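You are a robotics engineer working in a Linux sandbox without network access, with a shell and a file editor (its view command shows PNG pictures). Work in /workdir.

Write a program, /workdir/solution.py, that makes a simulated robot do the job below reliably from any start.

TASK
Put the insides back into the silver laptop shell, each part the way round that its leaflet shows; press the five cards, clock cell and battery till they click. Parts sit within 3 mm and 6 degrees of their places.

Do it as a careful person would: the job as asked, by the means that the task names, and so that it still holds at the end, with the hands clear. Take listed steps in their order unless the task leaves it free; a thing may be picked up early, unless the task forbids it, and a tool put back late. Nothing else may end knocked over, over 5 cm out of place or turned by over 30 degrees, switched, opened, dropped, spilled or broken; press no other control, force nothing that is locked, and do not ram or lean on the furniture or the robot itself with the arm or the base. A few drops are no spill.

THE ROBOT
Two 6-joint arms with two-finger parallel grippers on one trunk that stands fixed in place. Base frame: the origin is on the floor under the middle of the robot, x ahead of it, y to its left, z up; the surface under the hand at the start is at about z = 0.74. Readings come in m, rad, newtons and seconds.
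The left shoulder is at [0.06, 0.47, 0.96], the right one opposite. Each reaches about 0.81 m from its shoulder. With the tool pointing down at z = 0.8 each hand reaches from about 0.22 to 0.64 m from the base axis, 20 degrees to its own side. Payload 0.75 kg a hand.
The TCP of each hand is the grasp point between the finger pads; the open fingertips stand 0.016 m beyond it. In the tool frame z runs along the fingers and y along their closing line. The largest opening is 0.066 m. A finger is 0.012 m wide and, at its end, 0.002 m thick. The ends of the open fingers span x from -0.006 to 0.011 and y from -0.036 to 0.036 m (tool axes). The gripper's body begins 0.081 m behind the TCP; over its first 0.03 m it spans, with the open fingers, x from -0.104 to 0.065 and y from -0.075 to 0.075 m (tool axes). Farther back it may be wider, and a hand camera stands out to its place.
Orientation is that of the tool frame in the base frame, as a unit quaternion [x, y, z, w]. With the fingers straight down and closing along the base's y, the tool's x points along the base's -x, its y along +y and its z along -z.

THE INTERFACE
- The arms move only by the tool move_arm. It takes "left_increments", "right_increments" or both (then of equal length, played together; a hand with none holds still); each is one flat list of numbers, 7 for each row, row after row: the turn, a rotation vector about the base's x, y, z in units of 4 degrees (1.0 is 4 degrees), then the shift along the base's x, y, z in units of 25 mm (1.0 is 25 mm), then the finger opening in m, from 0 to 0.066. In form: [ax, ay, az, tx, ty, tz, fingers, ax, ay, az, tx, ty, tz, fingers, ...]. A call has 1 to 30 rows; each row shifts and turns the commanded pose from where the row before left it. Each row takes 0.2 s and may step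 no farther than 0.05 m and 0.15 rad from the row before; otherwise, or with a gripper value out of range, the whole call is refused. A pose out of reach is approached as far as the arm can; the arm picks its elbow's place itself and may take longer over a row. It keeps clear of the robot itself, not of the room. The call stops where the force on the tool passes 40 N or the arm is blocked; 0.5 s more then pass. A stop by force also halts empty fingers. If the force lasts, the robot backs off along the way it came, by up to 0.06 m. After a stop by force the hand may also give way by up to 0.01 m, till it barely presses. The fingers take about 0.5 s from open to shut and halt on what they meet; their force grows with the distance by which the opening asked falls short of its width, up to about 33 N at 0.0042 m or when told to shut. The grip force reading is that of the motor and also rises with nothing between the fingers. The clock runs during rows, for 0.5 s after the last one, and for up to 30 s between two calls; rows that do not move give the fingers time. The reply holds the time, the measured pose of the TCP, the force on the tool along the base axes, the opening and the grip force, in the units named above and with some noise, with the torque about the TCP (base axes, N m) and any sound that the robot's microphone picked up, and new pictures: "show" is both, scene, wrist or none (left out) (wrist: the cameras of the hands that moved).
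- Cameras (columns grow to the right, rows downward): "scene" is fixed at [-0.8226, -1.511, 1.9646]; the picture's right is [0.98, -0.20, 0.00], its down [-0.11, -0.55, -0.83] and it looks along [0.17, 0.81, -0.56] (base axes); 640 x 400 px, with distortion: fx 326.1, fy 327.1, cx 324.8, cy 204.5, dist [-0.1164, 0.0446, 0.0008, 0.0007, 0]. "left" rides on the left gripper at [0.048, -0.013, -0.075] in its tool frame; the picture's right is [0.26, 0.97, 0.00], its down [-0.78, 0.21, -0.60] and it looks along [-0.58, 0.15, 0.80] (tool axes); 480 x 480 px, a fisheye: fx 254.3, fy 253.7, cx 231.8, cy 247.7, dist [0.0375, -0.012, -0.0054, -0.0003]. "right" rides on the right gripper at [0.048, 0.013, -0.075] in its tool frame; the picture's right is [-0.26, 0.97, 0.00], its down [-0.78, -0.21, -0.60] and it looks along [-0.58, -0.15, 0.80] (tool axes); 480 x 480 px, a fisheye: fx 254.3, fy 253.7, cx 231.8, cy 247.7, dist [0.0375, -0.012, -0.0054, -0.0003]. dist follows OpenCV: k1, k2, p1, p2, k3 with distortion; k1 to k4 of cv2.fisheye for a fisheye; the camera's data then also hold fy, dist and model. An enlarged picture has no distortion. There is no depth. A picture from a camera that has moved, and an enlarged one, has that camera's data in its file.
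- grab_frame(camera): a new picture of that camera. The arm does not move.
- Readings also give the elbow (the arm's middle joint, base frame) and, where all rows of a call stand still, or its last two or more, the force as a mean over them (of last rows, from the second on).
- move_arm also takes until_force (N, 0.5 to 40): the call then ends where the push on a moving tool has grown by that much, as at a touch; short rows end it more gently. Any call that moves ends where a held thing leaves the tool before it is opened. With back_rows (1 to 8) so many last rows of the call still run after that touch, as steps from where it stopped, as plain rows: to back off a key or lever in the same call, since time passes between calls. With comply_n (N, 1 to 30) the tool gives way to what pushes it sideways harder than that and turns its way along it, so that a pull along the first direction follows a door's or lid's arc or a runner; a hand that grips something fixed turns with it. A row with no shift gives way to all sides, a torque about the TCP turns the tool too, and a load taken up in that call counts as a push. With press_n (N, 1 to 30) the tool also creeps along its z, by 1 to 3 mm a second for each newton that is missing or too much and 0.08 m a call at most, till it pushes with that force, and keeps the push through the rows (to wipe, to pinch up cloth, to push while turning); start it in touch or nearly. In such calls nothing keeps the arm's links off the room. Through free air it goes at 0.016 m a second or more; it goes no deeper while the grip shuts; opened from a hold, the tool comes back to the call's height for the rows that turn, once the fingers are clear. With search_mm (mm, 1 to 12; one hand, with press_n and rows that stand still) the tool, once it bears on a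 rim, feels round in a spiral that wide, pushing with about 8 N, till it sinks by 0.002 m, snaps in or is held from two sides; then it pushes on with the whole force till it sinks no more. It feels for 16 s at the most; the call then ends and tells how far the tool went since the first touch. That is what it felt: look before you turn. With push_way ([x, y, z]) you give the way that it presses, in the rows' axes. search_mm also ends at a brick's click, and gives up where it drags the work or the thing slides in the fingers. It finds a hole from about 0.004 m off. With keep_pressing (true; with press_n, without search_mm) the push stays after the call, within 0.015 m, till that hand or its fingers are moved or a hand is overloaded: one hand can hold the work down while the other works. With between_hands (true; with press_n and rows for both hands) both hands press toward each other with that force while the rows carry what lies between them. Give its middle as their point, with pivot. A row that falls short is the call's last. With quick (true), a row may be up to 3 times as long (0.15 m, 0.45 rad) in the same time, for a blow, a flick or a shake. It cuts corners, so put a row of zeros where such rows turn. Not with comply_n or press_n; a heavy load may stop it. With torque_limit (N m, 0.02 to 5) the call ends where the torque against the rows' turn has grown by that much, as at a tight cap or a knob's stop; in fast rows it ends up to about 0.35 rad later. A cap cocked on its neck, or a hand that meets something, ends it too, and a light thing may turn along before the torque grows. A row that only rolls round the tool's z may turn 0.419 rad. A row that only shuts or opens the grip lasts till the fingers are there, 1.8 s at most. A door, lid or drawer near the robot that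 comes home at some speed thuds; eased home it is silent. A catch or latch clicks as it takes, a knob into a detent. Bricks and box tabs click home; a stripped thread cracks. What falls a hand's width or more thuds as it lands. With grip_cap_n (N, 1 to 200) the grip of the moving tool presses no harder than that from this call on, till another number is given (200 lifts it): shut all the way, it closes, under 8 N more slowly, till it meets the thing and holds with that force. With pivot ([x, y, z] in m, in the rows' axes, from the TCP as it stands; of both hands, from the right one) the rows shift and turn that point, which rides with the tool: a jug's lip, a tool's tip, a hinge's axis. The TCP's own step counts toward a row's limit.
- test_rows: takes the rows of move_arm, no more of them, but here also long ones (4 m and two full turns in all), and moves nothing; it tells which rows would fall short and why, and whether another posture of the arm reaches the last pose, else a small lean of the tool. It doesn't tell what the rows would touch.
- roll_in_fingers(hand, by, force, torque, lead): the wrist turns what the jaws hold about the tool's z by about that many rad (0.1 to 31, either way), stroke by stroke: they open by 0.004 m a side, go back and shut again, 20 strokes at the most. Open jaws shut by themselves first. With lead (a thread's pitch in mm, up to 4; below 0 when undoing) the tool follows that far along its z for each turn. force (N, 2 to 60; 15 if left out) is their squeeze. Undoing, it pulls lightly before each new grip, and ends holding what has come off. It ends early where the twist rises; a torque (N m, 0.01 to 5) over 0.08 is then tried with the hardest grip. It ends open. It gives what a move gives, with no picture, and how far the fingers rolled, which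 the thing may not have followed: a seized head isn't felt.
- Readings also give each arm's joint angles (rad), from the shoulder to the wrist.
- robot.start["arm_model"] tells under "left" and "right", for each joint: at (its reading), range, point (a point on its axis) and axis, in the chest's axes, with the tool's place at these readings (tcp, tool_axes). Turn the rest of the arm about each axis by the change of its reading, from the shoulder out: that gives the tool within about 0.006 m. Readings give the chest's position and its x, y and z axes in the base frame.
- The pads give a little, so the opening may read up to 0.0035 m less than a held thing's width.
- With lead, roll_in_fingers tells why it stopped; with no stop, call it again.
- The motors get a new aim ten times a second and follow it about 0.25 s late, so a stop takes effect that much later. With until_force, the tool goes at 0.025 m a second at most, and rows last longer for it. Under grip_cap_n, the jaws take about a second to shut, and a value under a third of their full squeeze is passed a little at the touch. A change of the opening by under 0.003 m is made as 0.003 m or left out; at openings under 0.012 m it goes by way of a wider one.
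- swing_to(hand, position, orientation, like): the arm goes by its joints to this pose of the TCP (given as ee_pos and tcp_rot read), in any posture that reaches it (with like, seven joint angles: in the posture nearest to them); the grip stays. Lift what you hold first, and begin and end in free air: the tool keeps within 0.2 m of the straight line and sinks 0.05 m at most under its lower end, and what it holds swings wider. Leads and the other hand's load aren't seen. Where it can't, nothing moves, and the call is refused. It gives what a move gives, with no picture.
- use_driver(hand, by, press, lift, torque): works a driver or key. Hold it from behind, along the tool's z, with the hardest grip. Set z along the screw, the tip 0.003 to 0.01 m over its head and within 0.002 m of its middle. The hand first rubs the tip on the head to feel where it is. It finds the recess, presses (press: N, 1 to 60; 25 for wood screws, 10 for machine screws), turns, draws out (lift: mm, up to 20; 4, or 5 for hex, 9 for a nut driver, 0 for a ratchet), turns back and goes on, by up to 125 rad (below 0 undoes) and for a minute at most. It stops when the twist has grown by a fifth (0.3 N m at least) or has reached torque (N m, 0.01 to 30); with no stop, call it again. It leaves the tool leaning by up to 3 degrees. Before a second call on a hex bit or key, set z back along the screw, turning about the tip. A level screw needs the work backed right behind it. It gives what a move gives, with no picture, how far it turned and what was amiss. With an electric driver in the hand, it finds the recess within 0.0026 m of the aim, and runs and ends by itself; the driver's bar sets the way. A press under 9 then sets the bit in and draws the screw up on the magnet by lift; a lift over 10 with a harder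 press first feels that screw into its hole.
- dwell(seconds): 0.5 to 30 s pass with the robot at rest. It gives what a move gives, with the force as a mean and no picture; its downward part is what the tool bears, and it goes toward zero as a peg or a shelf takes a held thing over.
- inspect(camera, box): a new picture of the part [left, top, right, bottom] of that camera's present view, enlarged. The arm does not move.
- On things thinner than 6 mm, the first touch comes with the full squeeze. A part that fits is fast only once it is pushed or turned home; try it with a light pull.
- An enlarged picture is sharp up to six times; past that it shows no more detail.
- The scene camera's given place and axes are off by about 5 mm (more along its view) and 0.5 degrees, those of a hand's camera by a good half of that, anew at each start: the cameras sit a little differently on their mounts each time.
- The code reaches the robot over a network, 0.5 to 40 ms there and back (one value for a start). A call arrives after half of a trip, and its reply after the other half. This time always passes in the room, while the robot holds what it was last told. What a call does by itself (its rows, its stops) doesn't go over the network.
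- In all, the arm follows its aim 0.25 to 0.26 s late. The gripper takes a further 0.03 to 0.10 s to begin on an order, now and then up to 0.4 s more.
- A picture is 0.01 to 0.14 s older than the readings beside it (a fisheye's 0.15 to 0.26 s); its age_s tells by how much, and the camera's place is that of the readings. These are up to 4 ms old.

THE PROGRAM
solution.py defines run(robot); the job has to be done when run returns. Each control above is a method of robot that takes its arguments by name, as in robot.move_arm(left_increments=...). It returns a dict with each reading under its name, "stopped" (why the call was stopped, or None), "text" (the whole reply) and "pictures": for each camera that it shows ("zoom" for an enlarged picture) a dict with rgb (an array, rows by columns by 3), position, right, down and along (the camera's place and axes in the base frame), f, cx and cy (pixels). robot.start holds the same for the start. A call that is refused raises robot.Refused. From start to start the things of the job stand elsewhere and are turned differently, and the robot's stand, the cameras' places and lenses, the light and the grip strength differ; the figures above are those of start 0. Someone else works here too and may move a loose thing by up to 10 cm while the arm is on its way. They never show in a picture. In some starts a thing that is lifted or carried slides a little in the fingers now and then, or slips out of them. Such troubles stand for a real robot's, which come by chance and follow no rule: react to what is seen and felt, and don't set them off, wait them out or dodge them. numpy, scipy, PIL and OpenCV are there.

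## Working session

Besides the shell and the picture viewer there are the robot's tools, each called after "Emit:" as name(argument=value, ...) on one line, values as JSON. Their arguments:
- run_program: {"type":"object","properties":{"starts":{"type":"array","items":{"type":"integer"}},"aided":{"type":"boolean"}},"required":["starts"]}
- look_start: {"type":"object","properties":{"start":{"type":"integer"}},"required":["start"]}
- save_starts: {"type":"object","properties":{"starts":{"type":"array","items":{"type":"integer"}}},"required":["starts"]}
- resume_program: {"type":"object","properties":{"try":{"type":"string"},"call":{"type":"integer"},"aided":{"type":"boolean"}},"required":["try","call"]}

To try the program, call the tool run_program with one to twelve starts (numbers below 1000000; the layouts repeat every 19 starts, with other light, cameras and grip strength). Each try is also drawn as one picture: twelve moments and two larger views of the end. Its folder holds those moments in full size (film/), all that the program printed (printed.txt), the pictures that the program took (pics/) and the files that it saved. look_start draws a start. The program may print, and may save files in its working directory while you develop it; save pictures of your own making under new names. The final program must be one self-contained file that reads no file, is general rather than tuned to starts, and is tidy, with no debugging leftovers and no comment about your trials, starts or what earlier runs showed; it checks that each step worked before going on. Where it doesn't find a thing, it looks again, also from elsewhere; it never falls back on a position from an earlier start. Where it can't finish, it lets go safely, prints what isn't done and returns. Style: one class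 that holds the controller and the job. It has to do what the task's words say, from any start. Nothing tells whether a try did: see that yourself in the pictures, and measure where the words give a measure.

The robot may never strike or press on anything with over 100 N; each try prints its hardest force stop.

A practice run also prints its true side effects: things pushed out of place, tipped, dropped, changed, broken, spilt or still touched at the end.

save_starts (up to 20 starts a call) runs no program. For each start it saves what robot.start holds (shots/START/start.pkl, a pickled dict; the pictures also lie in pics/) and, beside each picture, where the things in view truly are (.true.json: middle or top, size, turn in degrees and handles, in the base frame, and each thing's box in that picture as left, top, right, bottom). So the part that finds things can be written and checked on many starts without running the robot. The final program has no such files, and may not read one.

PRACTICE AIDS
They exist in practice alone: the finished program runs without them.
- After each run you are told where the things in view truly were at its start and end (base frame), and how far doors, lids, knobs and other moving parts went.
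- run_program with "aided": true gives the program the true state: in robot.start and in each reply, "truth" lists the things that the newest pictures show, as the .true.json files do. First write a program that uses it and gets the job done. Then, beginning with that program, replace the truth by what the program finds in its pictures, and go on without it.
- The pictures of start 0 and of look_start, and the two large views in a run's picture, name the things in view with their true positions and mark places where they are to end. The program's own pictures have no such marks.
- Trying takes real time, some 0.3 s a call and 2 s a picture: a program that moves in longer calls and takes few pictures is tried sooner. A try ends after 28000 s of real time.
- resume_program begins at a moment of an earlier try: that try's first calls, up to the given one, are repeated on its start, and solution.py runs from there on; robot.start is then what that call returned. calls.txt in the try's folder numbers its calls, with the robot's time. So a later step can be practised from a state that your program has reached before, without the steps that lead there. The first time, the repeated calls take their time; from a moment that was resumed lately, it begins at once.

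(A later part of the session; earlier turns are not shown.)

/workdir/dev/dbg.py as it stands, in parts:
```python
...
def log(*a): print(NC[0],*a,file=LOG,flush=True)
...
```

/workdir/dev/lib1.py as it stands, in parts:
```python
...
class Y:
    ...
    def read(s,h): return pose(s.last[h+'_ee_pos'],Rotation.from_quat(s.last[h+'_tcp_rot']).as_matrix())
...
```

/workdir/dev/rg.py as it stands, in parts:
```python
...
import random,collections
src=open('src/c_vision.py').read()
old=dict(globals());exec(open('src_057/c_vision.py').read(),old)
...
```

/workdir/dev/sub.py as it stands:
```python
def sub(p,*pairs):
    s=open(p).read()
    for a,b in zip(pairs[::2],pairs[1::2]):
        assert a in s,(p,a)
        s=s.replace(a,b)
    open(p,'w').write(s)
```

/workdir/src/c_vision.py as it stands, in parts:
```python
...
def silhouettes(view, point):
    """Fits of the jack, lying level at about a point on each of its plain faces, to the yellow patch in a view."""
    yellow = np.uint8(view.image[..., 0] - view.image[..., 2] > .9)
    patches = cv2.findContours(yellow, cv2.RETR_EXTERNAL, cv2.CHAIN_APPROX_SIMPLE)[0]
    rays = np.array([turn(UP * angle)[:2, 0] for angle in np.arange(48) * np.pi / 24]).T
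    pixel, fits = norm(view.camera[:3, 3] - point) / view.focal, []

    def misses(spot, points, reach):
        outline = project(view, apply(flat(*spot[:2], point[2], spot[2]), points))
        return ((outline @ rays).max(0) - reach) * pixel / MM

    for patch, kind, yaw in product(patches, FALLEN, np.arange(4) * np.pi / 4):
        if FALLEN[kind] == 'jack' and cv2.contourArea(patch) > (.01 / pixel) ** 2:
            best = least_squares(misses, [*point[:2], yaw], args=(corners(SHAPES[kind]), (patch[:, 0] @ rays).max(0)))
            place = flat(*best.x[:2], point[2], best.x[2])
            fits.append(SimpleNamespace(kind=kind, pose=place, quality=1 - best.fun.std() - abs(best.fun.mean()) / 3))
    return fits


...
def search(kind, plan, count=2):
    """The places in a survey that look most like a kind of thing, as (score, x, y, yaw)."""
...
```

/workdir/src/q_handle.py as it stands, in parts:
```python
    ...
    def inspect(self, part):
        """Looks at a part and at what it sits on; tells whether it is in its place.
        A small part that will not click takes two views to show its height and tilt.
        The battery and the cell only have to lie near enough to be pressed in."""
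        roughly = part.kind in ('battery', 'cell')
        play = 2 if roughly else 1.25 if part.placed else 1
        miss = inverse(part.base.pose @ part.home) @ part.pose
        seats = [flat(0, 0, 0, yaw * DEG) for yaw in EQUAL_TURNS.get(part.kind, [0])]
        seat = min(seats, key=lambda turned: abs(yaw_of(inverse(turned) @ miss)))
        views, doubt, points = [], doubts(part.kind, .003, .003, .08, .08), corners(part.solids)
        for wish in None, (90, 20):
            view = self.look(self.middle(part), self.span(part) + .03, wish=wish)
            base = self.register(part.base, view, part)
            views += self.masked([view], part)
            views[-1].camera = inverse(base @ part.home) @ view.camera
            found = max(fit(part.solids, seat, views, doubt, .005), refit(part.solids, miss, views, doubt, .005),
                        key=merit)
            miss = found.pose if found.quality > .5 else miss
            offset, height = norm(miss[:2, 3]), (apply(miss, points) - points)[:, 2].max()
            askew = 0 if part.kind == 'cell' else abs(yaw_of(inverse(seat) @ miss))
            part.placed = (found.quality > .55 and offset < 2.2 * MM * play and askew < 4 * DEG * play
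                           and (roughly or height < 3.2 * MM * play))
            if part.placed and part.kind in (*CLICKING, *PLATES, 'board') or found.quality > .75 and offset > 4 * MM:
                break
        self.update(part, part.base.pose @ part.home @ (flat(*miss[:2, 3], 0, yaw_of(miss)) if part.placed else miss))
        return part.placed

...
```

```bash
cd /workdir && grep -n "^SLIDES" -B3 -A6 src/b_models.py; cat dev/dbg.py | head -120; grep -h "inspect" runs/063_*/log.txt | head -30
```

```text
207-EQUAL_TURNS = {'speaker': (0, 180), 'cell': range(0, 360, 15)}
208-
209-# Shifts, in mm, at which a part looks much like itself, either way round, so that a fit has to be begun from each.
210:SLIDES = {'memory': [(0, -16), (0, 16)], 'port': [(10, 0)], 'reader': [(0, -8)],
211-          'upright caddy': [(0, y) for y in (-8, 8, -16, 16)],
212-          'upright drive': [(0, y) for y in (-8, 8, -16, 16, -24, 24)]}
213-
214-# The two hinges differ only in the mottling of their plates. This is the right one's less the left one's,
215-# along one side, at 2 mm a cell.
216-MOTTLING = np.array([[int(digit) - 4 for digit in row] for row in (

import pickle,time,os,sys,traceback
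np.set_printoptions(precision=1,suppress=True,linewidth=220)
LOG=open('log.txt','w');VIEWS=[];NC=[0];VERB=[0];LOC=[0];LIMIT=[1800,700];LAST=[0];REC=[0]
def log(*a): print(NC[0],*a,file=LOG,flush=True)
def pack(v):
    d=dict(vars(v));d.pop('plan',0);d['image']=(np.clip(np.exp(v.image[...,:3])-14+.5,0,255).astype(np.uint8),v.image[...,3]>.5);return d
class Spy:
    def __init__(s,r): s.r=r;s.start=r.start;s.Refused=r.Refused;s.truth=[];s.tape=open('tape.pkl','wb');pickle.dump(dict(r.start),s.tape)
    def __getattr__(s,k):
        def f(**kw):
            if NC[0]>LIMIT[0] or time.process_time()>LIMIT[1]: print('WATCHDOG');raise KeyboardInterrupt
            NC[0]+=1
            try: o=getattr(s.r,k)(**kw)
            except s.Refused as e: log('   REFUSED',e);pickle.dump((k,kw,str(e)),s.tape);raise
            pickle.dump((k,kw,dict(o)),s.tape);s.tape.flush();s.truth=o.get('truth') or s.truth
            if o.get('stopped'): log('   STOPPED',o['stopped'])
            for l in o['text'].split('\n'):
                if l.strip() and not l.startswith(('clock','left_','right_','chest ','left joints','right joints','stopped','stops so')) and k not in('inspect','grab_frame'): log('   TEXT',l[:300])
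            return o
        return f
def d6(d): return '[%.1f %.1f %.1f | %.1f %.1f %.1f]'%(*d[:3]*1e3,*d[3:]/DEG)
_fit=fit;QUIET=[0]
def fit(solids,guess,views,doubt,error=4*MM):
    f=LAST[0]=_fit(solids,guess,views,doubt,error)
    if not QUIET[0]:
        k=([k for k,s in SHAPES.items() if len(s)==len(solids) and s[0].high==solids[0].high and np.allclose(np.ptp(s[0].outline,axis=0),np.ptp(solids[0].outline,axis=0))]+['?'])[0]
        log('     fit',k,'q%.2f n%d'%(f.quality,f.count),d6(difference(inverse(guess)@f.pose,np.eye(4))),'z%.1f'%(f.pose[2,3]*1e3-740))
        pickle.dump((NC[0],k,[pack(v) for v in views],solids,guess,f.pose,doubt,error),open('fit%04d_%d.pkl'%(NC[0],len(VIEWS)),'wb'));VIEWS.append(0)
    return f
_marking=marking
def marking(view,solid,place):
    m=_marking(view,solid,place);log('   marking %.2f'%m,solid.colour);pickle.dump((NC[0],'mark',[pack(view)],[solid],place,place,0,0),open('mark%04d.pkl'%NC[0],'wb'));return m
def trace(a,name,show=None,quiet=False):
    f=getattr(a,name)
    def g(*x,**k):
        log(' >',name,*[getattr(v,'kind',v) for v in x if isinstance(v,str) or hasattr(v,'kind')]) if not show else 0
        QUIET[0]+=quiet
        try: r=f(*x,**k)
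        except RuntimeError as e: log('  SETBACK in',name,e);raise
        finally: QUIET[0]-=quiet
        if show and show(r,*x): log('  ',name,show(r,*x))
        return r
    setattr(a,name,g)
def save(a,tag):
    pickle.dump(({k:v for k,v in vars(a).items() if k not in('robot','reading','troubles') and not callable(v)},NC[0]),open('state%04d.pkl'%NC[0],'wb'));log('STATE',tag,'t=%.0f cpu=%.0f'%(a.reading['clock'],time.process_time()))
def begin(robot,state=None):
    spy=Spy(robot)
    if state:
        d,n=pickle.load(open('/workdir/runs/'+state,'rb'));NC[0]=n
        a=LaptopAssembler(SimpleNamespace(Refused=robot.Refused,start=pickle.load(open('/workdir/shots/0/start.pkl','rb'))));vars(a).update(d);a.robot=spy;a.reading=robot.start
    else: a=LaptopAssembler(spy)
    for p in a.parts: p.solids=SHAPES[p.kind]
    for n in('calibrate','sweep','spots'): trace(a,n,quiet=True)
    for n in('pick','insert','put_down','stand_up','lay_down','nudge','review','follow_shell','tip_over'): trace(a,n)
    ch=a.chart
    a.chart=lambda V:(pickle.dump(([pack(v) for v in V],NC[0],a.shell.pose,spy.truth),open('V%04d.pkl'%NC[0],'wb')),ch(V))
    lo=a.locate
    def locate(p,*x):
        save(a,p.kind);QUIET[0]+=p.kind not in('hinge','upright caddy','upright drive')
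        try: lo(p,*x)
        except RuntimeError as e: log('  SETBACK in locate',e);raise
        finally: QUIET[0]=0
        log('  at',d6(difference(p.pose,flat(0,0,.74))),*[(t['centre'],t['yaw'],t['tilt']) for t in spy.truth if p.kind.split()[-1] in t['name']])
    a.locate=locate
    trace(a,'shove',lambda r,p,w:'%s %.1f to %s'%(w.hand,norm((w.places[-1]-w.places[0])[:3,3])*1e3,d6(difference(p.pose,flat(0,0,.74)))))
    trace(a,'make_room')
    trace(a,'dislodging',lambda r,p:'%s %s'%(p.kind,r and (r.hand,d6(difference(r.path[0],flat(0,0,.74))),(r.path[-1]-r.path[0])[:3,3]*1e3)) )
    rc=a.reconsider
    a.reconsider=lambda *x:(REC.__setitem__(0,rc(*x)),REC[0])[1]
    trace(a,'examine',lambda r,p,*x:'%s %s q%.2f %s %s'%(p.kind,bool(r),REC[0].quality,d6(difference(REC[0].pose,flat(0,0,.74))),[(t['centre'],t['yaw'],t['tilt']) for t in spy.truth if p.kind.split()[-1] in t['name']]) if not r or a.dropped&{p.kind.split()[-1]} else '')
    trace(a,'recognise',lambda r,*x:REC.__setitem__(0,r) or '')
    lg=a.let_go
    a.let_go=lambda:(log('LETGO',traceback.format_exc().strip().split('\n')[-1][:200]),lg())
    trace(a,'route',lambda r,p,*x:'%s c%.1f %s w%.0f tip%s lean%.0f %s'%(p.kind,r.cost,r.hand,r.width*1e3,r.tip[:3,3]*1e3,np.degrees(np.arcsin(r.tip[2,0])),'' if r.relay is None else 'RELAY %s %s'%(d6(difference(r.relay,flat(0,0,.74))),'TOW' if r.towed else 'ROUGH' if r.rough else '')))
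    trace(a,'pinch',lambda r,h,p:'gap %.1f F %.1f'%(r*1e3,a.reading[h+'_finger_force']))
    trace(a,'lower',lambda r,h,g,*x:'h %.1f miss %s bear %.1f/%.1f'%(r*1e3,a.steering(h,g)[0]*1e3,a.bearing(h),x[-1]))
    st=a.steering;last=[0]
    def steering(h,g):
        r=st(h,g)
        if VERB[0] and last[0]!=NC[0]: last[0]=NC[0];log('       .',r[0]*1e3,'%.1f'%a.bearing(h))
        return r
    a.steering=steering
    trace(a,'hop',lambda r,h,g,*x:'miss %s'%(a.steering(h,g)[0]*1e3))
    trace(a,'press',lambda r,p:'%s %s'%(p.kind,p.clicked))
    trace(a,'inspect',lambda r,p:'%s %s %s'%(p.kind,r,d6(difference(LAST[0].pose,np.eye(4)))+d6(difference(inverse(p.base.pose@p.home)@p.pose,np.eye(4)))))
    trace(a,'register',lambda r,*x:LOC.__setitem__(0,r) or '')
    return a
120    inspect blower True [-0.7 -0.4 -0.1 | -0.1 1.2 0.1][-0.7 -0.4 0.0 | 0.0 -0.0 0.1]
159    inspect jack True [0.4 0.1 0.1 | -0.7 -0.3 -0.1][0.4 0.1 0.0 | 0.0 -0.0 -0.0]
194    inspect board True [-0.8 0.3 -0.5 | 0.1 -0.3 0.1][-0.7 0.3 0.0 | 0.0 0.0 0.1]
262    inspect chip True [0.0 -0.1 -0.6 | 0.3 0.1 -0.1][0.1 -0.1 0.0 | -0.0 0.0 -0.1]
387    inspect pipe False [1.1 1.3 3.0 | -1.5 -4.5 0.6][1.1 1.3 3.0 | -1.3 -4.5 0.6]
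420    inspect pipe True [0.7 0.1 -1.2 | -1.3 -1.3 0.1][0.7 0.2 0.0 | -0.0 0.0 0.1]
496    inspect memory True [-0.1 -0.5 1.8 | 0.3 0.0 0.4][-0.1 -0.5 0.0 | -0.0 0.0 0.4]
564    inspect memory True [0.2 -0.3 1.6 | 0.4 0.7 -0.2][0.2 -0.3 0.0 | 0.0 0.0 -0.2]
606    inspect cell True [-0.2 -0.3 1.6 | -0.6 0.9 75.0][-0.2 -0.3 0.0 | -0.0 -0.0 75.0]
670    inspect modem True [-0.1 0.2 2.1 | -0.1 -0.1 0.1][-0.1 0.2 0.0 | 0.0 0.0 0.1]
751    inspect radio True [0.1 0.3 1.5 | 0.0 0.4 -0.5][0.1 0.3 0.0 | -0.0 -0.0 -0.5]
822    inspect storage True [-0.2 -0.0 2.2 | -0.4 1.1 0.8][-0.2 -0.0 -0.0 | -0.0 -0.0 0.8]
911    inspect port True [0.4 -0.3 0.3 | -0.1 -0.5 0.0][0.4 -0.3 -0.0 | -0.0 -0.0 0.0]
946    inspect reader True [-0.1 0.1 0.2 | 0.1 0.4 0.2][-0.1 0.1 0.0 | 0.0 -0.0 0.2]
1041    inspect caddy True [0.2 0.4 -0.5 | -0.6 -0.8 0.0][0.0 0.3 -0.0 | 0.0 -0.0 -0.0]
1095    inspect drive False [-16.3 0.0 -0.2 | -0.0 0.5 -0.4][-16.3 0.0 -0.2 | -0.0 0.5 -0.4]
1104    inspect drive True [-0.1 0.2 -0.0 | -0.2 0.0 0.2][-0.1 0.3 0.0 | 0.0 -0.0 0.1]
1139    inspect speaker True [-0.5 -0.1 0.4 | -0.3 1.0 -0.1][-0.5 -0.1 0.0 | -0.0 -0.0 -0.1]
1208    inspect speaker True [0.1 0.3 0.2 | 0.2 1.0 0.0][0.1 0.3 0.0 | -0.0 0.0 0.0]
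1243    inspect battery True [-1.6 0.7 4.1 | 0.9 -2.1 0.5][-1.6 0.7 0.0 | 0.0 0.0 0.5]
1257    inspect jack True [0.0 -0.0 0.2 | -0.0 0.1 0.0][0.0 -0.0 0.0 | 0.0 0.0 0.0]
1263    inspect pipe True [0.9 -0.6 -1.4 | -0.8 -1.3 0.4][0.9 -0.6 0.0 | 0.0 -0.0 0.4]
1267    inspect port True [0.2 0.3 0.7 | -0.2 -0.3 0.2][0.2 0.3 0.0 | -0.0 -0.0 0.2]
1271    inspect reader True [-0.1 0.2 0.1 | -0.2 0.5 -0.1][-0.1 0.2 -0.0 | 0.0 -0.0 -0.1]
1273    inspect caddy True [-0.1 -0.4 -0.3 | -1.3 -0.3 -0.2][-0.2 -0.4 0.0 | -0.0 0.0 -0.2]
1275    inspect drive True [0.0 0.0 0.0 | 0.1 -0.1 0.2][0.0 0.0 0.0 | 0.0 -0.0 0.2]
1279    inspect speaker True [-0.7 -0.4 0.4 | -0.2 2.7 -0.1][-0.7 -0.5 -0.0 | -0.0 0.0 0.2]
1283    inspect speaker True [0.1 0.3 0.7 | 0.3 1.1 -0.2][0.1 0.3 0.0 | 0.0 -0.0 -0.2]
1378    inspect hinge True [0.1 0.8 -0.1 | -0.2 -0.1 2.3][0.1 0.8 0.0 | -0.0 0.0 2.2]
1418    inspect hinge True [0.1 1.0 0.6 | -0.1 0.1 2.1][0.1 1.0 0.0 | -0.0 -0.0 2.1]
```

```bash
cd /workdir && python3 - <<'E'
import glob,re
res={}
for f in sorted(glob.glob('runs/06[3-7]_*/log.txt')):
    L=open(f).read().split('\n')
    for i,l in enumerate(L):
        m=re.match(r'\d+\s+inspect (port|reader) (True|False)',l)
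        if m:
            qs=[]
            j=i-1
            while j>0 and 'fit '+m[1] in L[j]:
                qs.append(float(re.search(r'q(\d\.\d+)',L[j])[1]));j-=1
            if qs: res.setdefault((m[1],m[2]),[]).append((max(qs),f[5:17]))
for k,v in res.items(): print(k,len(v),sorted(v)[:8])
E
```

```text
('port', 'True') 101 [(0.9, '064_start80/'), (0.9, '064_start82/'), (0.9, '064_start86/'), (0.9, '064_start86/'), (0.9, '064_start86/'), (0.9, '065_start104'), (0.9, '065_start104'), (0.9, '065_start115')]
('reader', 'True') 110 [(0.87, '067_start137'), (0.88, '063_start68/'), (0.88, '065_start102'), (0.88, '066_start137'), (0.88, '067_start137'), (0.89, '063_start68/'), (0.89, '063_start68/'), (0.89, '063_start85/')]
('reader', 'False') 6 [(0.15, '067_start141'), (0.17, '063_start76/'), (0.76, '067_start143'), (0.93, '066_start145'), (0.95, '067_start137'), (0.97, '066_start133')]
('port', 'False') 8 [(0.27, '067_start137'), (0.37, '066_start145'), (0.47, '067_start137'), (0.48, '067_start137'), (0.49, '067_start137'), (0.56, '067_start137'), (0.58, '067_start137'), (0.89, '067_start141')]
```

```bash
cd /workdir && python3 - <<'E'
exec(open('dev/sub.py').read())
sub('src/q_handle.py','''        The battery and the cell only have to lie near enough to be pressed in."""
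        roughly = part.kind in ('battery', 'cell')
''','''        The battery and the cell only have to lie near enough to be pressed in.
        The port board and the reader look half right even the wrong way round."""
        roughly, least = part.kind in ('battery', 'cell'), .76 if part.kind in ('port', 'reader') else .55
''','found.quality > .55 and offset < 2.2','found.quality > least and offset < 2.2')
sub('src/c_vision.py','''            fits.append(SimpleNamespace(kind=kind, pose=place, quality=1 - best.fun.std() - abs(best.fun.mean()) / 3))
''','''            quality = 1.15 - best.fun.std() - abs(best.fun.mean()) / 3
            fits.append(SimpleNamespace(kind=kind, pose=place, quality=quality))
''')
E
bash dev/mk.sh && python3 dev/lint.py solution.py; bash dev/mk.sh dev/dbg.py dev/job.py dev/full1.py; cp -r src src_068; cat /tmp/t12.py | head -40
```

```text
2676 solution.py
unused globals ['run']
unknown self. set() unused {'run'}
long []
2777 solution.py
exec(open('dev/va.py').read())
import time
from multiprocessing import Pool
S=pickle.load(open('/tmp/jacks.pkl','rb'))
def one(s):
    r,n,d,view,t=s
    a=offline(0);d=dict(d);d.pop('troubles');vars(a).update(d);p=[p for p in a.parts if 'jack' in p.kind][0];a.reshape(p,'fallen jack');p.placed=False
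    p.pose=flat(t[0][0]+.004,t[0][1]-.002,a.surface(np.array(t[0]),p),.3);a.look=lambda *x,**k:view
    t0=time.process_time();ok=a.examine(p);t0=time.process_time()-t0
    x,y=np.int32(project(view,np.array(t[0])));im=np.pad(drawn(view,p.solids,p.pose,(0,255,0) if ok else (255,0,0)),((120,120),(120,120),(0,0)))[y:y+240,x:x+240].copy();im=cv2.resize(im,(160,160))
    Q=sorted([(round(f.quality,2),f.kind[:4]) for f in silhouettes(view,np.r_[p.pose[:2,3],a.surface(p.pose[:3,3],p)])],reverse=True)
    Q=list(dict.fromkeys(Q))[:2]
    cv2.putText(im,'z%.0f t%d %s %.1fs'%(t[0][2]*1e3-740,t[2],p.kind[:4],t0),(2,12),0,.4,(255,255,255));cv2.putText(im,' '.join('%.2f%s'%q for q in Q),(2,152),0,.4,(255,255,255))
    return im
with Pool(2) as P: ims=P.map(one,S)
while len(ims)%12: ims.append(0*ims[0])
cv2.imwrite('/tmp/a.png',np.vstack([np.hstack(ims[i:i+12]) for i in range(0,len(ims),12)])[...,::-1])
```

Emit:
run_program(starts=[193,197,198,202,205,206,207])

```text
start 193: the program ran to its end; ended at 2361 s after 1310 calls; force stops 0; side effects: none; picture: runs/068_start193/film.png
truly, at the start (base frame, m): silver laptop shell middle [0.363, 0.001, 0.749], turned -93.0 degrees; blue main board middle [0.299, 0.289, 0.748], turned -90.0 degrees; black blower middle [0.259, 0.488, 0.745], turned -36.0 degrees; disk caddy middle [0.384, 0.432, 0.745], turned -99.0 degrees; slim disc drive middle [0.294, -0.334, 0.747], turned -104.0 degrees; card reader middle [0.273, -0.478, 0.744], turned 129.0 degrees; small port board middle [0.638, -0.456, 0.744], turned 59.0 degrees; yellow charging jack middle [0.307, -0.228, 0.747], turned -102.0 degrees; small speaker middle [0.654, 0.263, 0.746], turned 102.0 degrees; left lid hinge middle [0.563, 0.481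, 0.766], turned 0.0 degrees; small speaker middle [0.535, -0.172, 0.746], turned -170.0 degrees; right lid hinge middle [0.688, 0.348, 0.766], turned -163.0 degrees; copper heat pipe middle [0.489, 0.28, 0.746], turned -97.0 degrees; dual core chip middle [0.531, -0.464, 0.755], turned -2.0 degrees; long battery block middle [0.558, 0.025, 0.749], turned -79.0 degrees; memory card middle [0.538, -0.268, 0.754], turned -92.0 degrees
truly, at the end (base frame, m): silver laptop shell middle [0.365, 0.001, 0.749], turned -93.0 degrees; blue main board middle [0.341, 0.024, 0.756], turned -93.0 degrees; black blower middle [0.404, 0.126, 0.749], turned -93.0 degrees; disk caddy middle [0.308, 0.147, 0.749], turned -94.0 degrees; slim disc drive middle [0.359, -0.121, 0.751], turned -93.0 degrees; card reader middle [0.267, -0.086, 0.748], turned -93.0 degrees; small port board middle [0.263, -0.158, 0.748], turned -94.0 degrees; yellow charging jack middle [0.249, -0.129, 0.751], turned -93.0 degrees; small speaker middle [0.468, 0.116, 0.75], turned 87.0 degrees; left lid hinge middle [0.47, 0.156, 0.776], turned -93.0 degrees; small speaker middle [0.454, -0.127, 0.75], turned 87.0 degrees; right lid hinge middle [0.452, -0.166, 0.776], turned -93.0 degrees; copper heat pipe middle [0.403, 0.109, 0.752], turned -93.0 degrees; long battery block middle [0.46, -0.005, 0.753], turned -93.0 degrees; memory card middle [0.386, -0.028, 0.754], turned -94.0 degrees; memory card middle [0.298, -0.023, 0.754], turned -94.0 degrees
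t=2361 NOT DONE: []

start 197: the program ran to its end; ended at 2407 s after 1270 calls; force stops 0; side effects: none; picture: runs/068_start197/film.png
truly, at the start (base frame, m): silver laptop shell middle [0.392, 0.04, 0.749], turned -90.0 degrees; blue main board middle [0.297, 0.33, 0.748], turned -96.0 degrees; black blower middle [0.275, 0.501, 0.745], turned 60.0 degrees; disk caddy middle [0.383, 0.509, 0.745], turned 6.0 degrees; slim disc drive middle [0.275, -0.223, 0.747], turned 1.0 degrees; card reader middle [0.348, -0.382, 0.744], turned -30.0 degrees; small port board middle [0.332, -0.456, 0.744], turned -95.0 degrees; yellow charging jack middle [0.268, -0.429, 0.747], turned 93.0 degrees; small speaker middle [0.708, 0.312, 0.746], turned 66.0 degrees; left lid hinge middle [0.65, 0.466, 0.766], turned -122.0 degrees; small speaker middle [0.625, -0.225, 0.746], turned -72.0 degrees; right lid hinge middle [0.626, 0.322, 0.766], turned 2.0 degrees; copper heat pipe middle [0.516, 0.317, 0.746], turned -72.0 degrees; dual core chip middle [0.531, -0.408, 0.755], turned 0.0 degrees; long battery block middle [0.592, -0.043, 0.749], turned 109.0 degrees; memory card middle [0.531, -0.212, 0.754], turned -90.0 degrees
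truly, at the end (base frame, m): silver laptop shell middle [0.392, 0.038, 0.749], turned -90.0 degrees; blue main board middle [0.367, 0.06, 0.756], turned -90.0 degrees; black blower middle [0.424, 0.166, 0.749], turned -90.0 degrees; disk caddy middle [0.326, 0.181, 0.749], turned -90.0 degrees; slim disc drive middle [0.394, -0.083, 0.751], turned -90.0 degrees; card reader middle [0.3, -0.054, 0.748], turned -90.0 degrees; small port board middle [0.3, -0.126, 0.748], turned -90.0 degrees; yellow charging jack middle [0.284, -0.098, 0.751], turned -90.0 degrees; small speaker middle [0.489, 0.16, 0.75], turned 90.0 degrees; small speaker middle [0.488, -0.084, 0.75], turned -90.0 degrees; right lid hinge middle [0.488, -0.122, 0.776], turned -90.0 degrees; copper heat pipe middle [0.425, 0.149, 0.752], turned -90.0 degrees; long battery block middle [0.487, 0.038, 0.753], turned -90.0 degrees; memory card middle [0.326, 0.011, 0.754], turned -90.0 degrees; memory card middle [0.414, 0.011, 0.754], turned -90.0 degrees; storage card middle [0.424, 0.054, 0.754], turned -90.0 degrees
t=2407 NOT DONE: []

start 198: the program ran to its end; ended at 2237 s after 1197 calls; force stops 0; side effects: none; picture: runs/068_start198/film.png
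truly, at the start (base frame, m): silver laptop shell middle [0.347, -0.015, 0.749], turned -88.0 degrees; blue main board middle [0.325, 0.313, 0.748], turned -114.0 degrees; black blower middle [0.258, 0.497, 0.745], turned -73.0 degrees; disk caddy middle [0.563, 0.51, 0.745], turned -76.0 degrees; slim disc drive middle [0.289, -0.315, 0.747], turned -93.0 degrees; card reader middle [0.221, -0.48, 0.744], turned -26.0 degrees; small port board middle [0.298, -0.494, 0.744], turned -173.0 degrees; yellow charging jack middle [0.312, -0.412, 0.747], turned 51.0 degrees; small speaker middle [0.57, -0.186, 0.746], turned -21.0 degrees; left lid hinge middle [0.606, 0.397, 0.766], turned -98.0 degrees; small speaker middle [0.693, -0.396, 0.746], turned -83.0 degrees; right lid hinge middle [0.716, 0.352, 0.766], turned 36.0 degrees; copper heat pipe middle [0.57, 0.258, 0.745], turned -164.0 degrees; dual core chip middle [0.528, -0.47, 0.755], turned 3.0 degrees; long battery block middle [0.585, 0.025, 0.749], turned -75.0 degrees; memory card middle [0.517, -0.274, 0.754], turned -87.0 degrees
truly, at the end (base frame, m): silver laptop shell middle [0.349, -0.016, 0.749], turned -89.0 degrees; blue main board middle [0.323, 0.005, 0.756], turned -89.0 degrees; black blower middle [0.377, 0.112, 0.749], turned -88.0 degrees; disk caddy middle [0.279, 0.125, 0.749], turned -89.0 degrees; slim disc drive middle [0.354, -0.137, 0.751], turned -89.0 degrees; card reader middle [0.26, -0.111, 0.748], turned -89.0 degrees; small port board middle [0.262, -0.183, 0.748], turned -89.0 degrees; yellow charging jack middle [0.245, -0.156, 0.751], turned -88.0 degrees; left lid hinge middle [0.441, 0.148, 0.776], turned -89.0 degrees; small speaker middle [0.448, -0.135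, 0.75], turned -89.0 degrees; right lid hinge middle [0.45, -0.174, 0.776], turned -89.0 degrees; copper heat pipe middle [0.378, 0.096, 0.752], turned -89.0 degrees; dual core chip middle [0.379, 0.042, 0.753], turned -88.0 degrees; long battery block middle [0.444, -0.014, 0.753], turned -89.0 degrees; memory card middle [0.372, -0.043, 0.754], turned -89.0 degrees; memory card middle [0.284, -0.045, 0.754], turned -89.0 degrees
t=2237 NOT DONE: []

start 202: the program ran to its end; ended at 2230 s after 1225 calls; force stops 0; side effects: none; picture: runs/068_start202/film.png
truly, at the start (base frame, m): silver laptop shell middle [0.365, 0.135, 0.749], turned -92.0 degrees; blue main board middle [0.318, 0.458, 0.748], turned -88.0 degrees; black blower middle [0.26, 0.629, 0.745], turned 154.0 degrees; disk caddy middle [0.387, 0.587, 0.745], turned -87.0 degrees; slim disc drive middle [0.308, -0.149, 0.747], turned -88.0 degrees; card reader middle [0.279, -0.319, 0.744], turned -26.0 degrees; small port board middle [0.355, -0.264, 0.744], turned -4.0 degrees; yellow charging jack middle [0.287, -0.258, 0.747], turned -112.0 degrees; small speaker middle [0.653, 0.409, 0.746], turned 156.0 degrees; left lid hinge middle [0.592, 0.369, 0.766], turned 158.0 degrees; small speaker middle [0.548, -0.061, 0.746], turned -109.0 degrees; right lid hinge middle [0.66, 0.518, 0.766], turned 15.0 degrees; copper heat pipe middle [0.503, 0.52, 0.753], turned -88.0 degrees; dual core chip middle [0.54, -0.337, 0.755], turned 2.0 degrees; long battery block middle [0.603, 0.161, 0.749], turned -96.0 degrees; memory card middle [0.533, -0.141, 0.754], turned -88.0 degrees
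truly, at the end (base frame, m): silver laptop shell middle [0.363, 0.139, 0.749], turned -91.0 degrees; blue main board middle [0.338, 0.162, 0.756], turned -92.0 degrees; black blower middle [0.399, 0.266, 0.749], turned -91.0 degrees; disk caddy middle [0.301, 0.283, 0.749], turned -92.0 degrees; slim disc drive middle [0.362, 0.018, 0.751], turned -92.0 degrees; small port board middle [0.267, -0.023, 0.748], turned -91.0 degrees; small speaker middle [0.462, 0.258, 0.75], turned 89.0 degrees; left lid hinge middle [0.463, 0.298, 0.776], turned -92.0 degrees; small speaker middle [0.456, 0.015, 0.75], turned -91.0 degrees; right lid hinge middle [0.456, -0.025, 0.776], turned -91.0 degrees; copper heat pipe middle [0.397, 0.249, 0.752], turned -91.0 degrees; dual core chip middle [0.397, 0.195, 0.753], turned -91.0 degrees; long battery block middle [0.458, 0.137, 0.753], turned -91.0 degrees; memory card middle [0.297, 0.113, 0.754], turned -91.0 degrees; memory card middle [0.385, 0.111, 0.754], turned -92.0 degrees; radio card middle [0.323, 0.204, 0.754], turned -91.0 degrees
t=2230 NOT DONE: []

start 205: the program ran to its end; ended at 2229 s after 1201 calls; force stops 0; side effects: none; picture: runs/068_start205/film.png
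truly, at the start (base frame, m): silver laptop shell middle [0.379, 0.088, 0.749], turned -93.0 degrees; blue main board middle [0.298, 0.38, 0.748], turned -86.0 degrees; black blower middle [0.266, 0.545, 0.745], turned 82.0 degrees; disk caddy middle [0.376, 0.555, 0.745], turned -30.0 degrees; slim disc drive middle [0.301, -0.201, 0.747], turned -91.0 degrees; card reader middle [0.273, -0.359, 0.744], turned 26.0 degrees; small port board middle [0.204, 0.001, 0.744], turned 75.0 degrees; yellow charging jack middle [0.22, -0.425, 0.747], turned -14.0 degrees; small speaker middle [0.537, 0.564, 0.746], turned -77.0 degrees; left lid hinge middle [0.672, 0.416, 0.766], turned -68.0 degrees; small speaker middle [0.599, -0.099, 0.746], turned -169.0 degrees; right lid hinge middle [0.601, 0.334, 0.766], turned 59.0 degrees; copper heat pipe middle [0.507, 0.383, 0.75], turned 106.0 degrees; dual core chip middle [0.518, -0.361, 0.755], turned -2.0 degrees; long battery block middle [0.574, 0.159, 0.749], turned -104.0 degrees; memory card middle [0.526, -0.165, 0.754], turned -92.0 degrees
truly, at the end (base frame, m): silver laptop shell middle [0.38, 0.091, 0.749], turned -94.0 degrees; blue main board middle [0.356, 0.115, 0.756], turned -94.0 degrees; black blower middle [0.42, 0.216, 0.749], turned -94.0 degrees; disk caddy middle [0.323, 0.238, 0.749], turned -94.0 degrees; slim disc drive middle [0.374, -0.03, 0.751], turned -94.0 degrees; card reader middle [0.283, 0.005, 0.748], turned -94.0 degrees; small port board middle [0.278, -0.067, 0.748], turned -94.0 degrees; small speaker middle [0.484, 0.206, 0.75], turned -94.0 degrees; left lid hinge middle [0.487, 0.246, 0.776], turned -94.0 degrees; small speaker middle [0.468, -0.036, 0.75], turned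 86.0 degrees; right lid hinge middle [0.466, -0.076, 0.776], turned -93.0 degrees; copper heat pipe middle [0.419, 0.2, 0.752], turned -94.0 degrees; dual core chip middle [0.416, 0.146, 0.753], turned -94.0 degrees; long battery block middle [0.475, 0.085, 0.753], turned -94.0 degrees; memory card middle [0.313, 0.068, 0.754], turned -94.0 degrees; memory card middle [0.401, 0.062, 0.754], turned -94.0 degrees
t=2229 NOT DONE: []

start 206: the program ran to its end; ended at 2386 s after 1351 calls; force stops 0; side effects: none; picture: runs/068_start206/film.png
truly, at the start (base frame, m): silver laptop shell middle [0.384, 0.104, 0.749], turned -94.0 degrees; blue main board middle [0.296, 0.389, 0.748], turned -89.0 degrees; black blower middle [0.225, 0.514, 0.745], turned -4.0 degrees; disk caddy middle [0.332, 0.585, 0.745], turned 79.0 degrees; slim disc drive middle [0.298, -0.196, 0.747], turned -100.0 degrees; card reader middle [0.275, -0.397, 0.744], turned 46.0 degrees; small port board middle [0.277, -0.312, 0.744], turned 122.0 degrees; yellow charging jack middle [0.196, -0.214, 0.747], turned -75.0 degrees; small speaker middle [0.595, 0.539, 0.746], turned 30.0 degrees; left lid hinge middle [0.606, 0.429, 0.766], turned -26.0 degrees; small speaker middle [0.659, -0.255, 0.746], turned -139.0 degrees; right lid hinge middle [0.593, 0.289, 0.766], turned -6.0 degrees; copper heat pipe middle [0.503, 0.449, 0.753], turned -88.0 degrees; dual core chip middle [0.518, -0.372, 0.755], turned 0.0 degrees; long battery block middle [0.605, 0.042, 0.749], turned -84.0 degrees; memory card middle [0.517, -0.176, 0.754], turned -90.0 degrees
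truly, at the end (base frame, m): silver laptop shell middle [0.386, 0.104, 0.749], turned -94.0 degrees; blue main board middle [0.362, 0.127, 0.756], turned -94.0 degrees; black blower middle [0.425, 0.229, 0.749], turned -94.0 degrees; disk caddy middle [0.328, 0.25, 0.749], turned -94.0 degrees; slim disc drive middle [0.38, -0.017, 0.751], turned -94.0 degrees; card reader middle [0.288, 0.017, 0.748], turned -94.0 degrees; small port board middle [0.284, -0.055, 0.748], turned -94.0 degrees; left lid hinge middle [0.492, 0.258, 0.776], turned -94.0 degrees; small speaker middle [0.474, -0.024, 0.75], turned -94.0 degrees; right lid hinge middle [0.472, -0.063, 0.776], turned -93.0 degrees; copper heat pipe middle [0.425, 0.212, 0.752], turned -94.0 degrees; dual core chip middle [0.421, 0.159, 0.753], turned -94.0 degrees; long battery block middle [0.48, 0.098, 0.753], turned -94.0 degrees; memory card middle [0.318, 0.08, 0.754], turned -94.0 degrees; memory card middle [0.406, 0.075, 0.754], turned -93.0 degrees; storage card middle [0.419, 0.117, 0.754], turned -94.0 degrees
t=2386 NOT DONE: []

start 207: the program ran to its end; ended at 2496 s after 1273 calls; force stops 5, the hardest at 51 N; side effects: none; picture: runs/068_start207/film.png
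truly, at the start (base frame, m): silver laptop shell middle [0.347, 0.046, 0.749], turned -94.0 degrees; blue main board middle [0.305, 0.342, 0.748], turned -94.0 degrees; black blower middle [0.256, 0.556, 0.745], turned -148.0 degrees; disk caddy middle [0.378, 0.511, 0.745], turned 72.0 degrees; slim disc drive middle [0.275, -0.262, 0.747], turned -155.0 degrees; card reader middle [0.357, -0.46, 0.744], turned 11.0 degrees; small port board middle [0.365, -0.391, 0.744], turned -2.0 degrees; yellow charging jack middle [0.601, -0.236, 0.747], turned -93.0 degrees; small speaker middle [0.625, 0.361, 0.746], turned -112.0 degrees; left lid hinge middle [0.567, 0.204, 0.766], turned 87.0 degrees; small speaker middle [0.591, -0.095, 0.746], turned -82.0 degrees; right lid hinge middle [0.693, 0.267, 0.766], turned -2.0 degrees; copper heat pipe middle [0.497, 0.392, 0.753], turned -90.0 degrees; dual core chip middle [0.535, -0.385, 0.755], turned 2.0 degrees; long battery block middle [0.55, 0.049, 0.749], turned -106.0 degrees; memory card middle [0.528, -0.189, 0.754], turned -88.0 degrees
truly, at the end (base frame, m): silver laptop shell middle [0.347, 0.065, 0.749], turned -97.0 degrees; blue main board middle [0.325, 0.089, 0.756], turned -97.0 degrees; black blower middle [0.394, 0.188, 0.749], turned -97.0 degrees; disk caddy middle [0.299, 0.214, 0.749], turned -97.0 degrees; slim disc drive middle [0.335, -0.056, 0.751], turned -97.0 degrees; small port board middle [0.237, -0.088, 0.748], turned -97.0 degrees; small speaker middle [0.458, 0.175, 0.75], turned -97.0 degrees; left lid hinge middle [0.463, 0.213, 0.776], turned -98.0 degrees; small speaker middle [0.428, -0.068, 0.75], turned -97.0 degrees; right lid hinge middle [0.424, -0.107, 0.776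], turned -96.0 degrees; copper heat pipe middle [0.392, 0.171, 0.752], turned -97.0 degrees; dual core chip middle [0.386, 0.118, 0.753], turned -97.0 degrees; long battery block middle [0.442, 0.053, 0.753], turned -97.0 degrees; memory card middle [0.279, 0.045, 0.754], turned -97.0 degrees; memory card middle [0.367, 0.035, 0.754], turned -97.0 degrees; storage card middle [0.382, 0.076, 0.754], turned -97.0 degrees
t=2496 NOT DONE: []
```

```bash
cd /workdir; for d in runs/068_*; do echo == $d; grep -e SETBACK -e STOPPED -e 'inspect.*False' -e dislodging $d/log.txt | cut -c1-170; done
```

```text
== runs/068_start193
158    inspect jack False [-0.6 -0.8 1.9 | -7.3 0.3 0.2][-0.8 0.2 3.3 | -6.4 1.1 0.4]
327    STOPPED stopped in row 4 (left hand): the held thing left the tool; the commanded pose is now the measured one
345   SETBACK in pick the fingers missed it
358    STOPPED stopped in row 5 (left hand): the held thing left the tool; the commanded pose is now the measured one
374   SETBACK in pick the fingers missed it
493    STOPPED stopped in row 12 (right hand): the held thing left the tool; the commanded pose is now the measured one
493   SETBACK in insert it slipped out of the fingers
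944    inspect drive False [-19.1 -0.1 -0.7 | -0.1 0.4 0.1][-19.1 -0.1 -0.7 | -0.1 0.4 0.1]
== runs/068_start197
231   SETBACK in pick the fingers missed it
272    STOPPED stopped in row 3 (left hand): the held thing left the tool; the commanded pose is now the measured one
872    inspect drive False [-3.6 0.0 -0.1 | 0.2 -0.4 -0.2][-3.5 0.1 -0.1 | -0.0 -0.1 -0.2]
== runs/068_start198
322    STOPPED stopped in row 4 (right hand): the held thing left the tool; the commanded pose is now the measured one
411    STOPPED stopped in row 4 (right hand): the held thing left the tool; the commanded pose is now the measured one
796    inspect drive False [-20.3 0.0 -1.0 | -0.1 0.4 -0.4][-20.3 0.0 -1.0 | -0.1 0.4 -0.4]
== runs/068_start202
884    inspect drive False [-14.2 0.1 -1.4 | 0.2 -0.1 -0.1][-14.2 0.1 -1.4 | 0.2 -0.1 -0.1]
== runs/068_start205
258    STOPPED stopped in row 4 (left hand): the held thing left the tool; the commanded pose is now the measured one
434    STOPPED stopped in row 4 (right hand): the held thing left the tool; the commanded pose is now the measured one
842    inspect drive False [-19.1 -0.2 -1.3 | 0.1 0.2 -0.2][-19.1 -0.2 -1.3 | 0.1 0.2 -0.2]
== runs/068_start206
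829    inspect drive False [-12.0 0.2 -1.1 | -0.2 0.0 -0.5][-12.0 0.2 -1.1 | -0.2 0.0 -0.5]
1262    inspect hinge False [0.3 -0.9 0.0 | -0.6 0.5 0.1][0.3 -0.7 1.1 | -0.2 0.3 0.3]
== runs/068_start207
161   SETBACK in pick it has moved
731    STOPPED stopped in row 5 (right hand): the force on the tool passed its limit at 51 N (the readings are from after the stop); the commanded pose is now the measure
739    STOPPED stopped in row 5 (right hand): the force on the tool passed its limit at 48 N (the readings are from after the stop); the commanded pose is now the measure
746    STOPPED stopped in row 6 (right hand): the force on the tool passed its limit at 47 N (the readings are from after the stop); the commanded pose is now the measure
753    STOPPED stopped in row 6 (right hand): the force on the tool passed its limit at 45 N (the readings are from after the stop); the commanded pose is now the measure
760    STOPPED stopped in row 8 (right hand): the force on the tool passed its limit at 44 N (the readings are from after the stop); the commanded pose is now the measure
881    inspect drive False [-18.4 0.2 -0.6 | -0.0 0.2 -0.4][-18.4 0.2 -0.6 | -0.0 0.2 -0.4]
```

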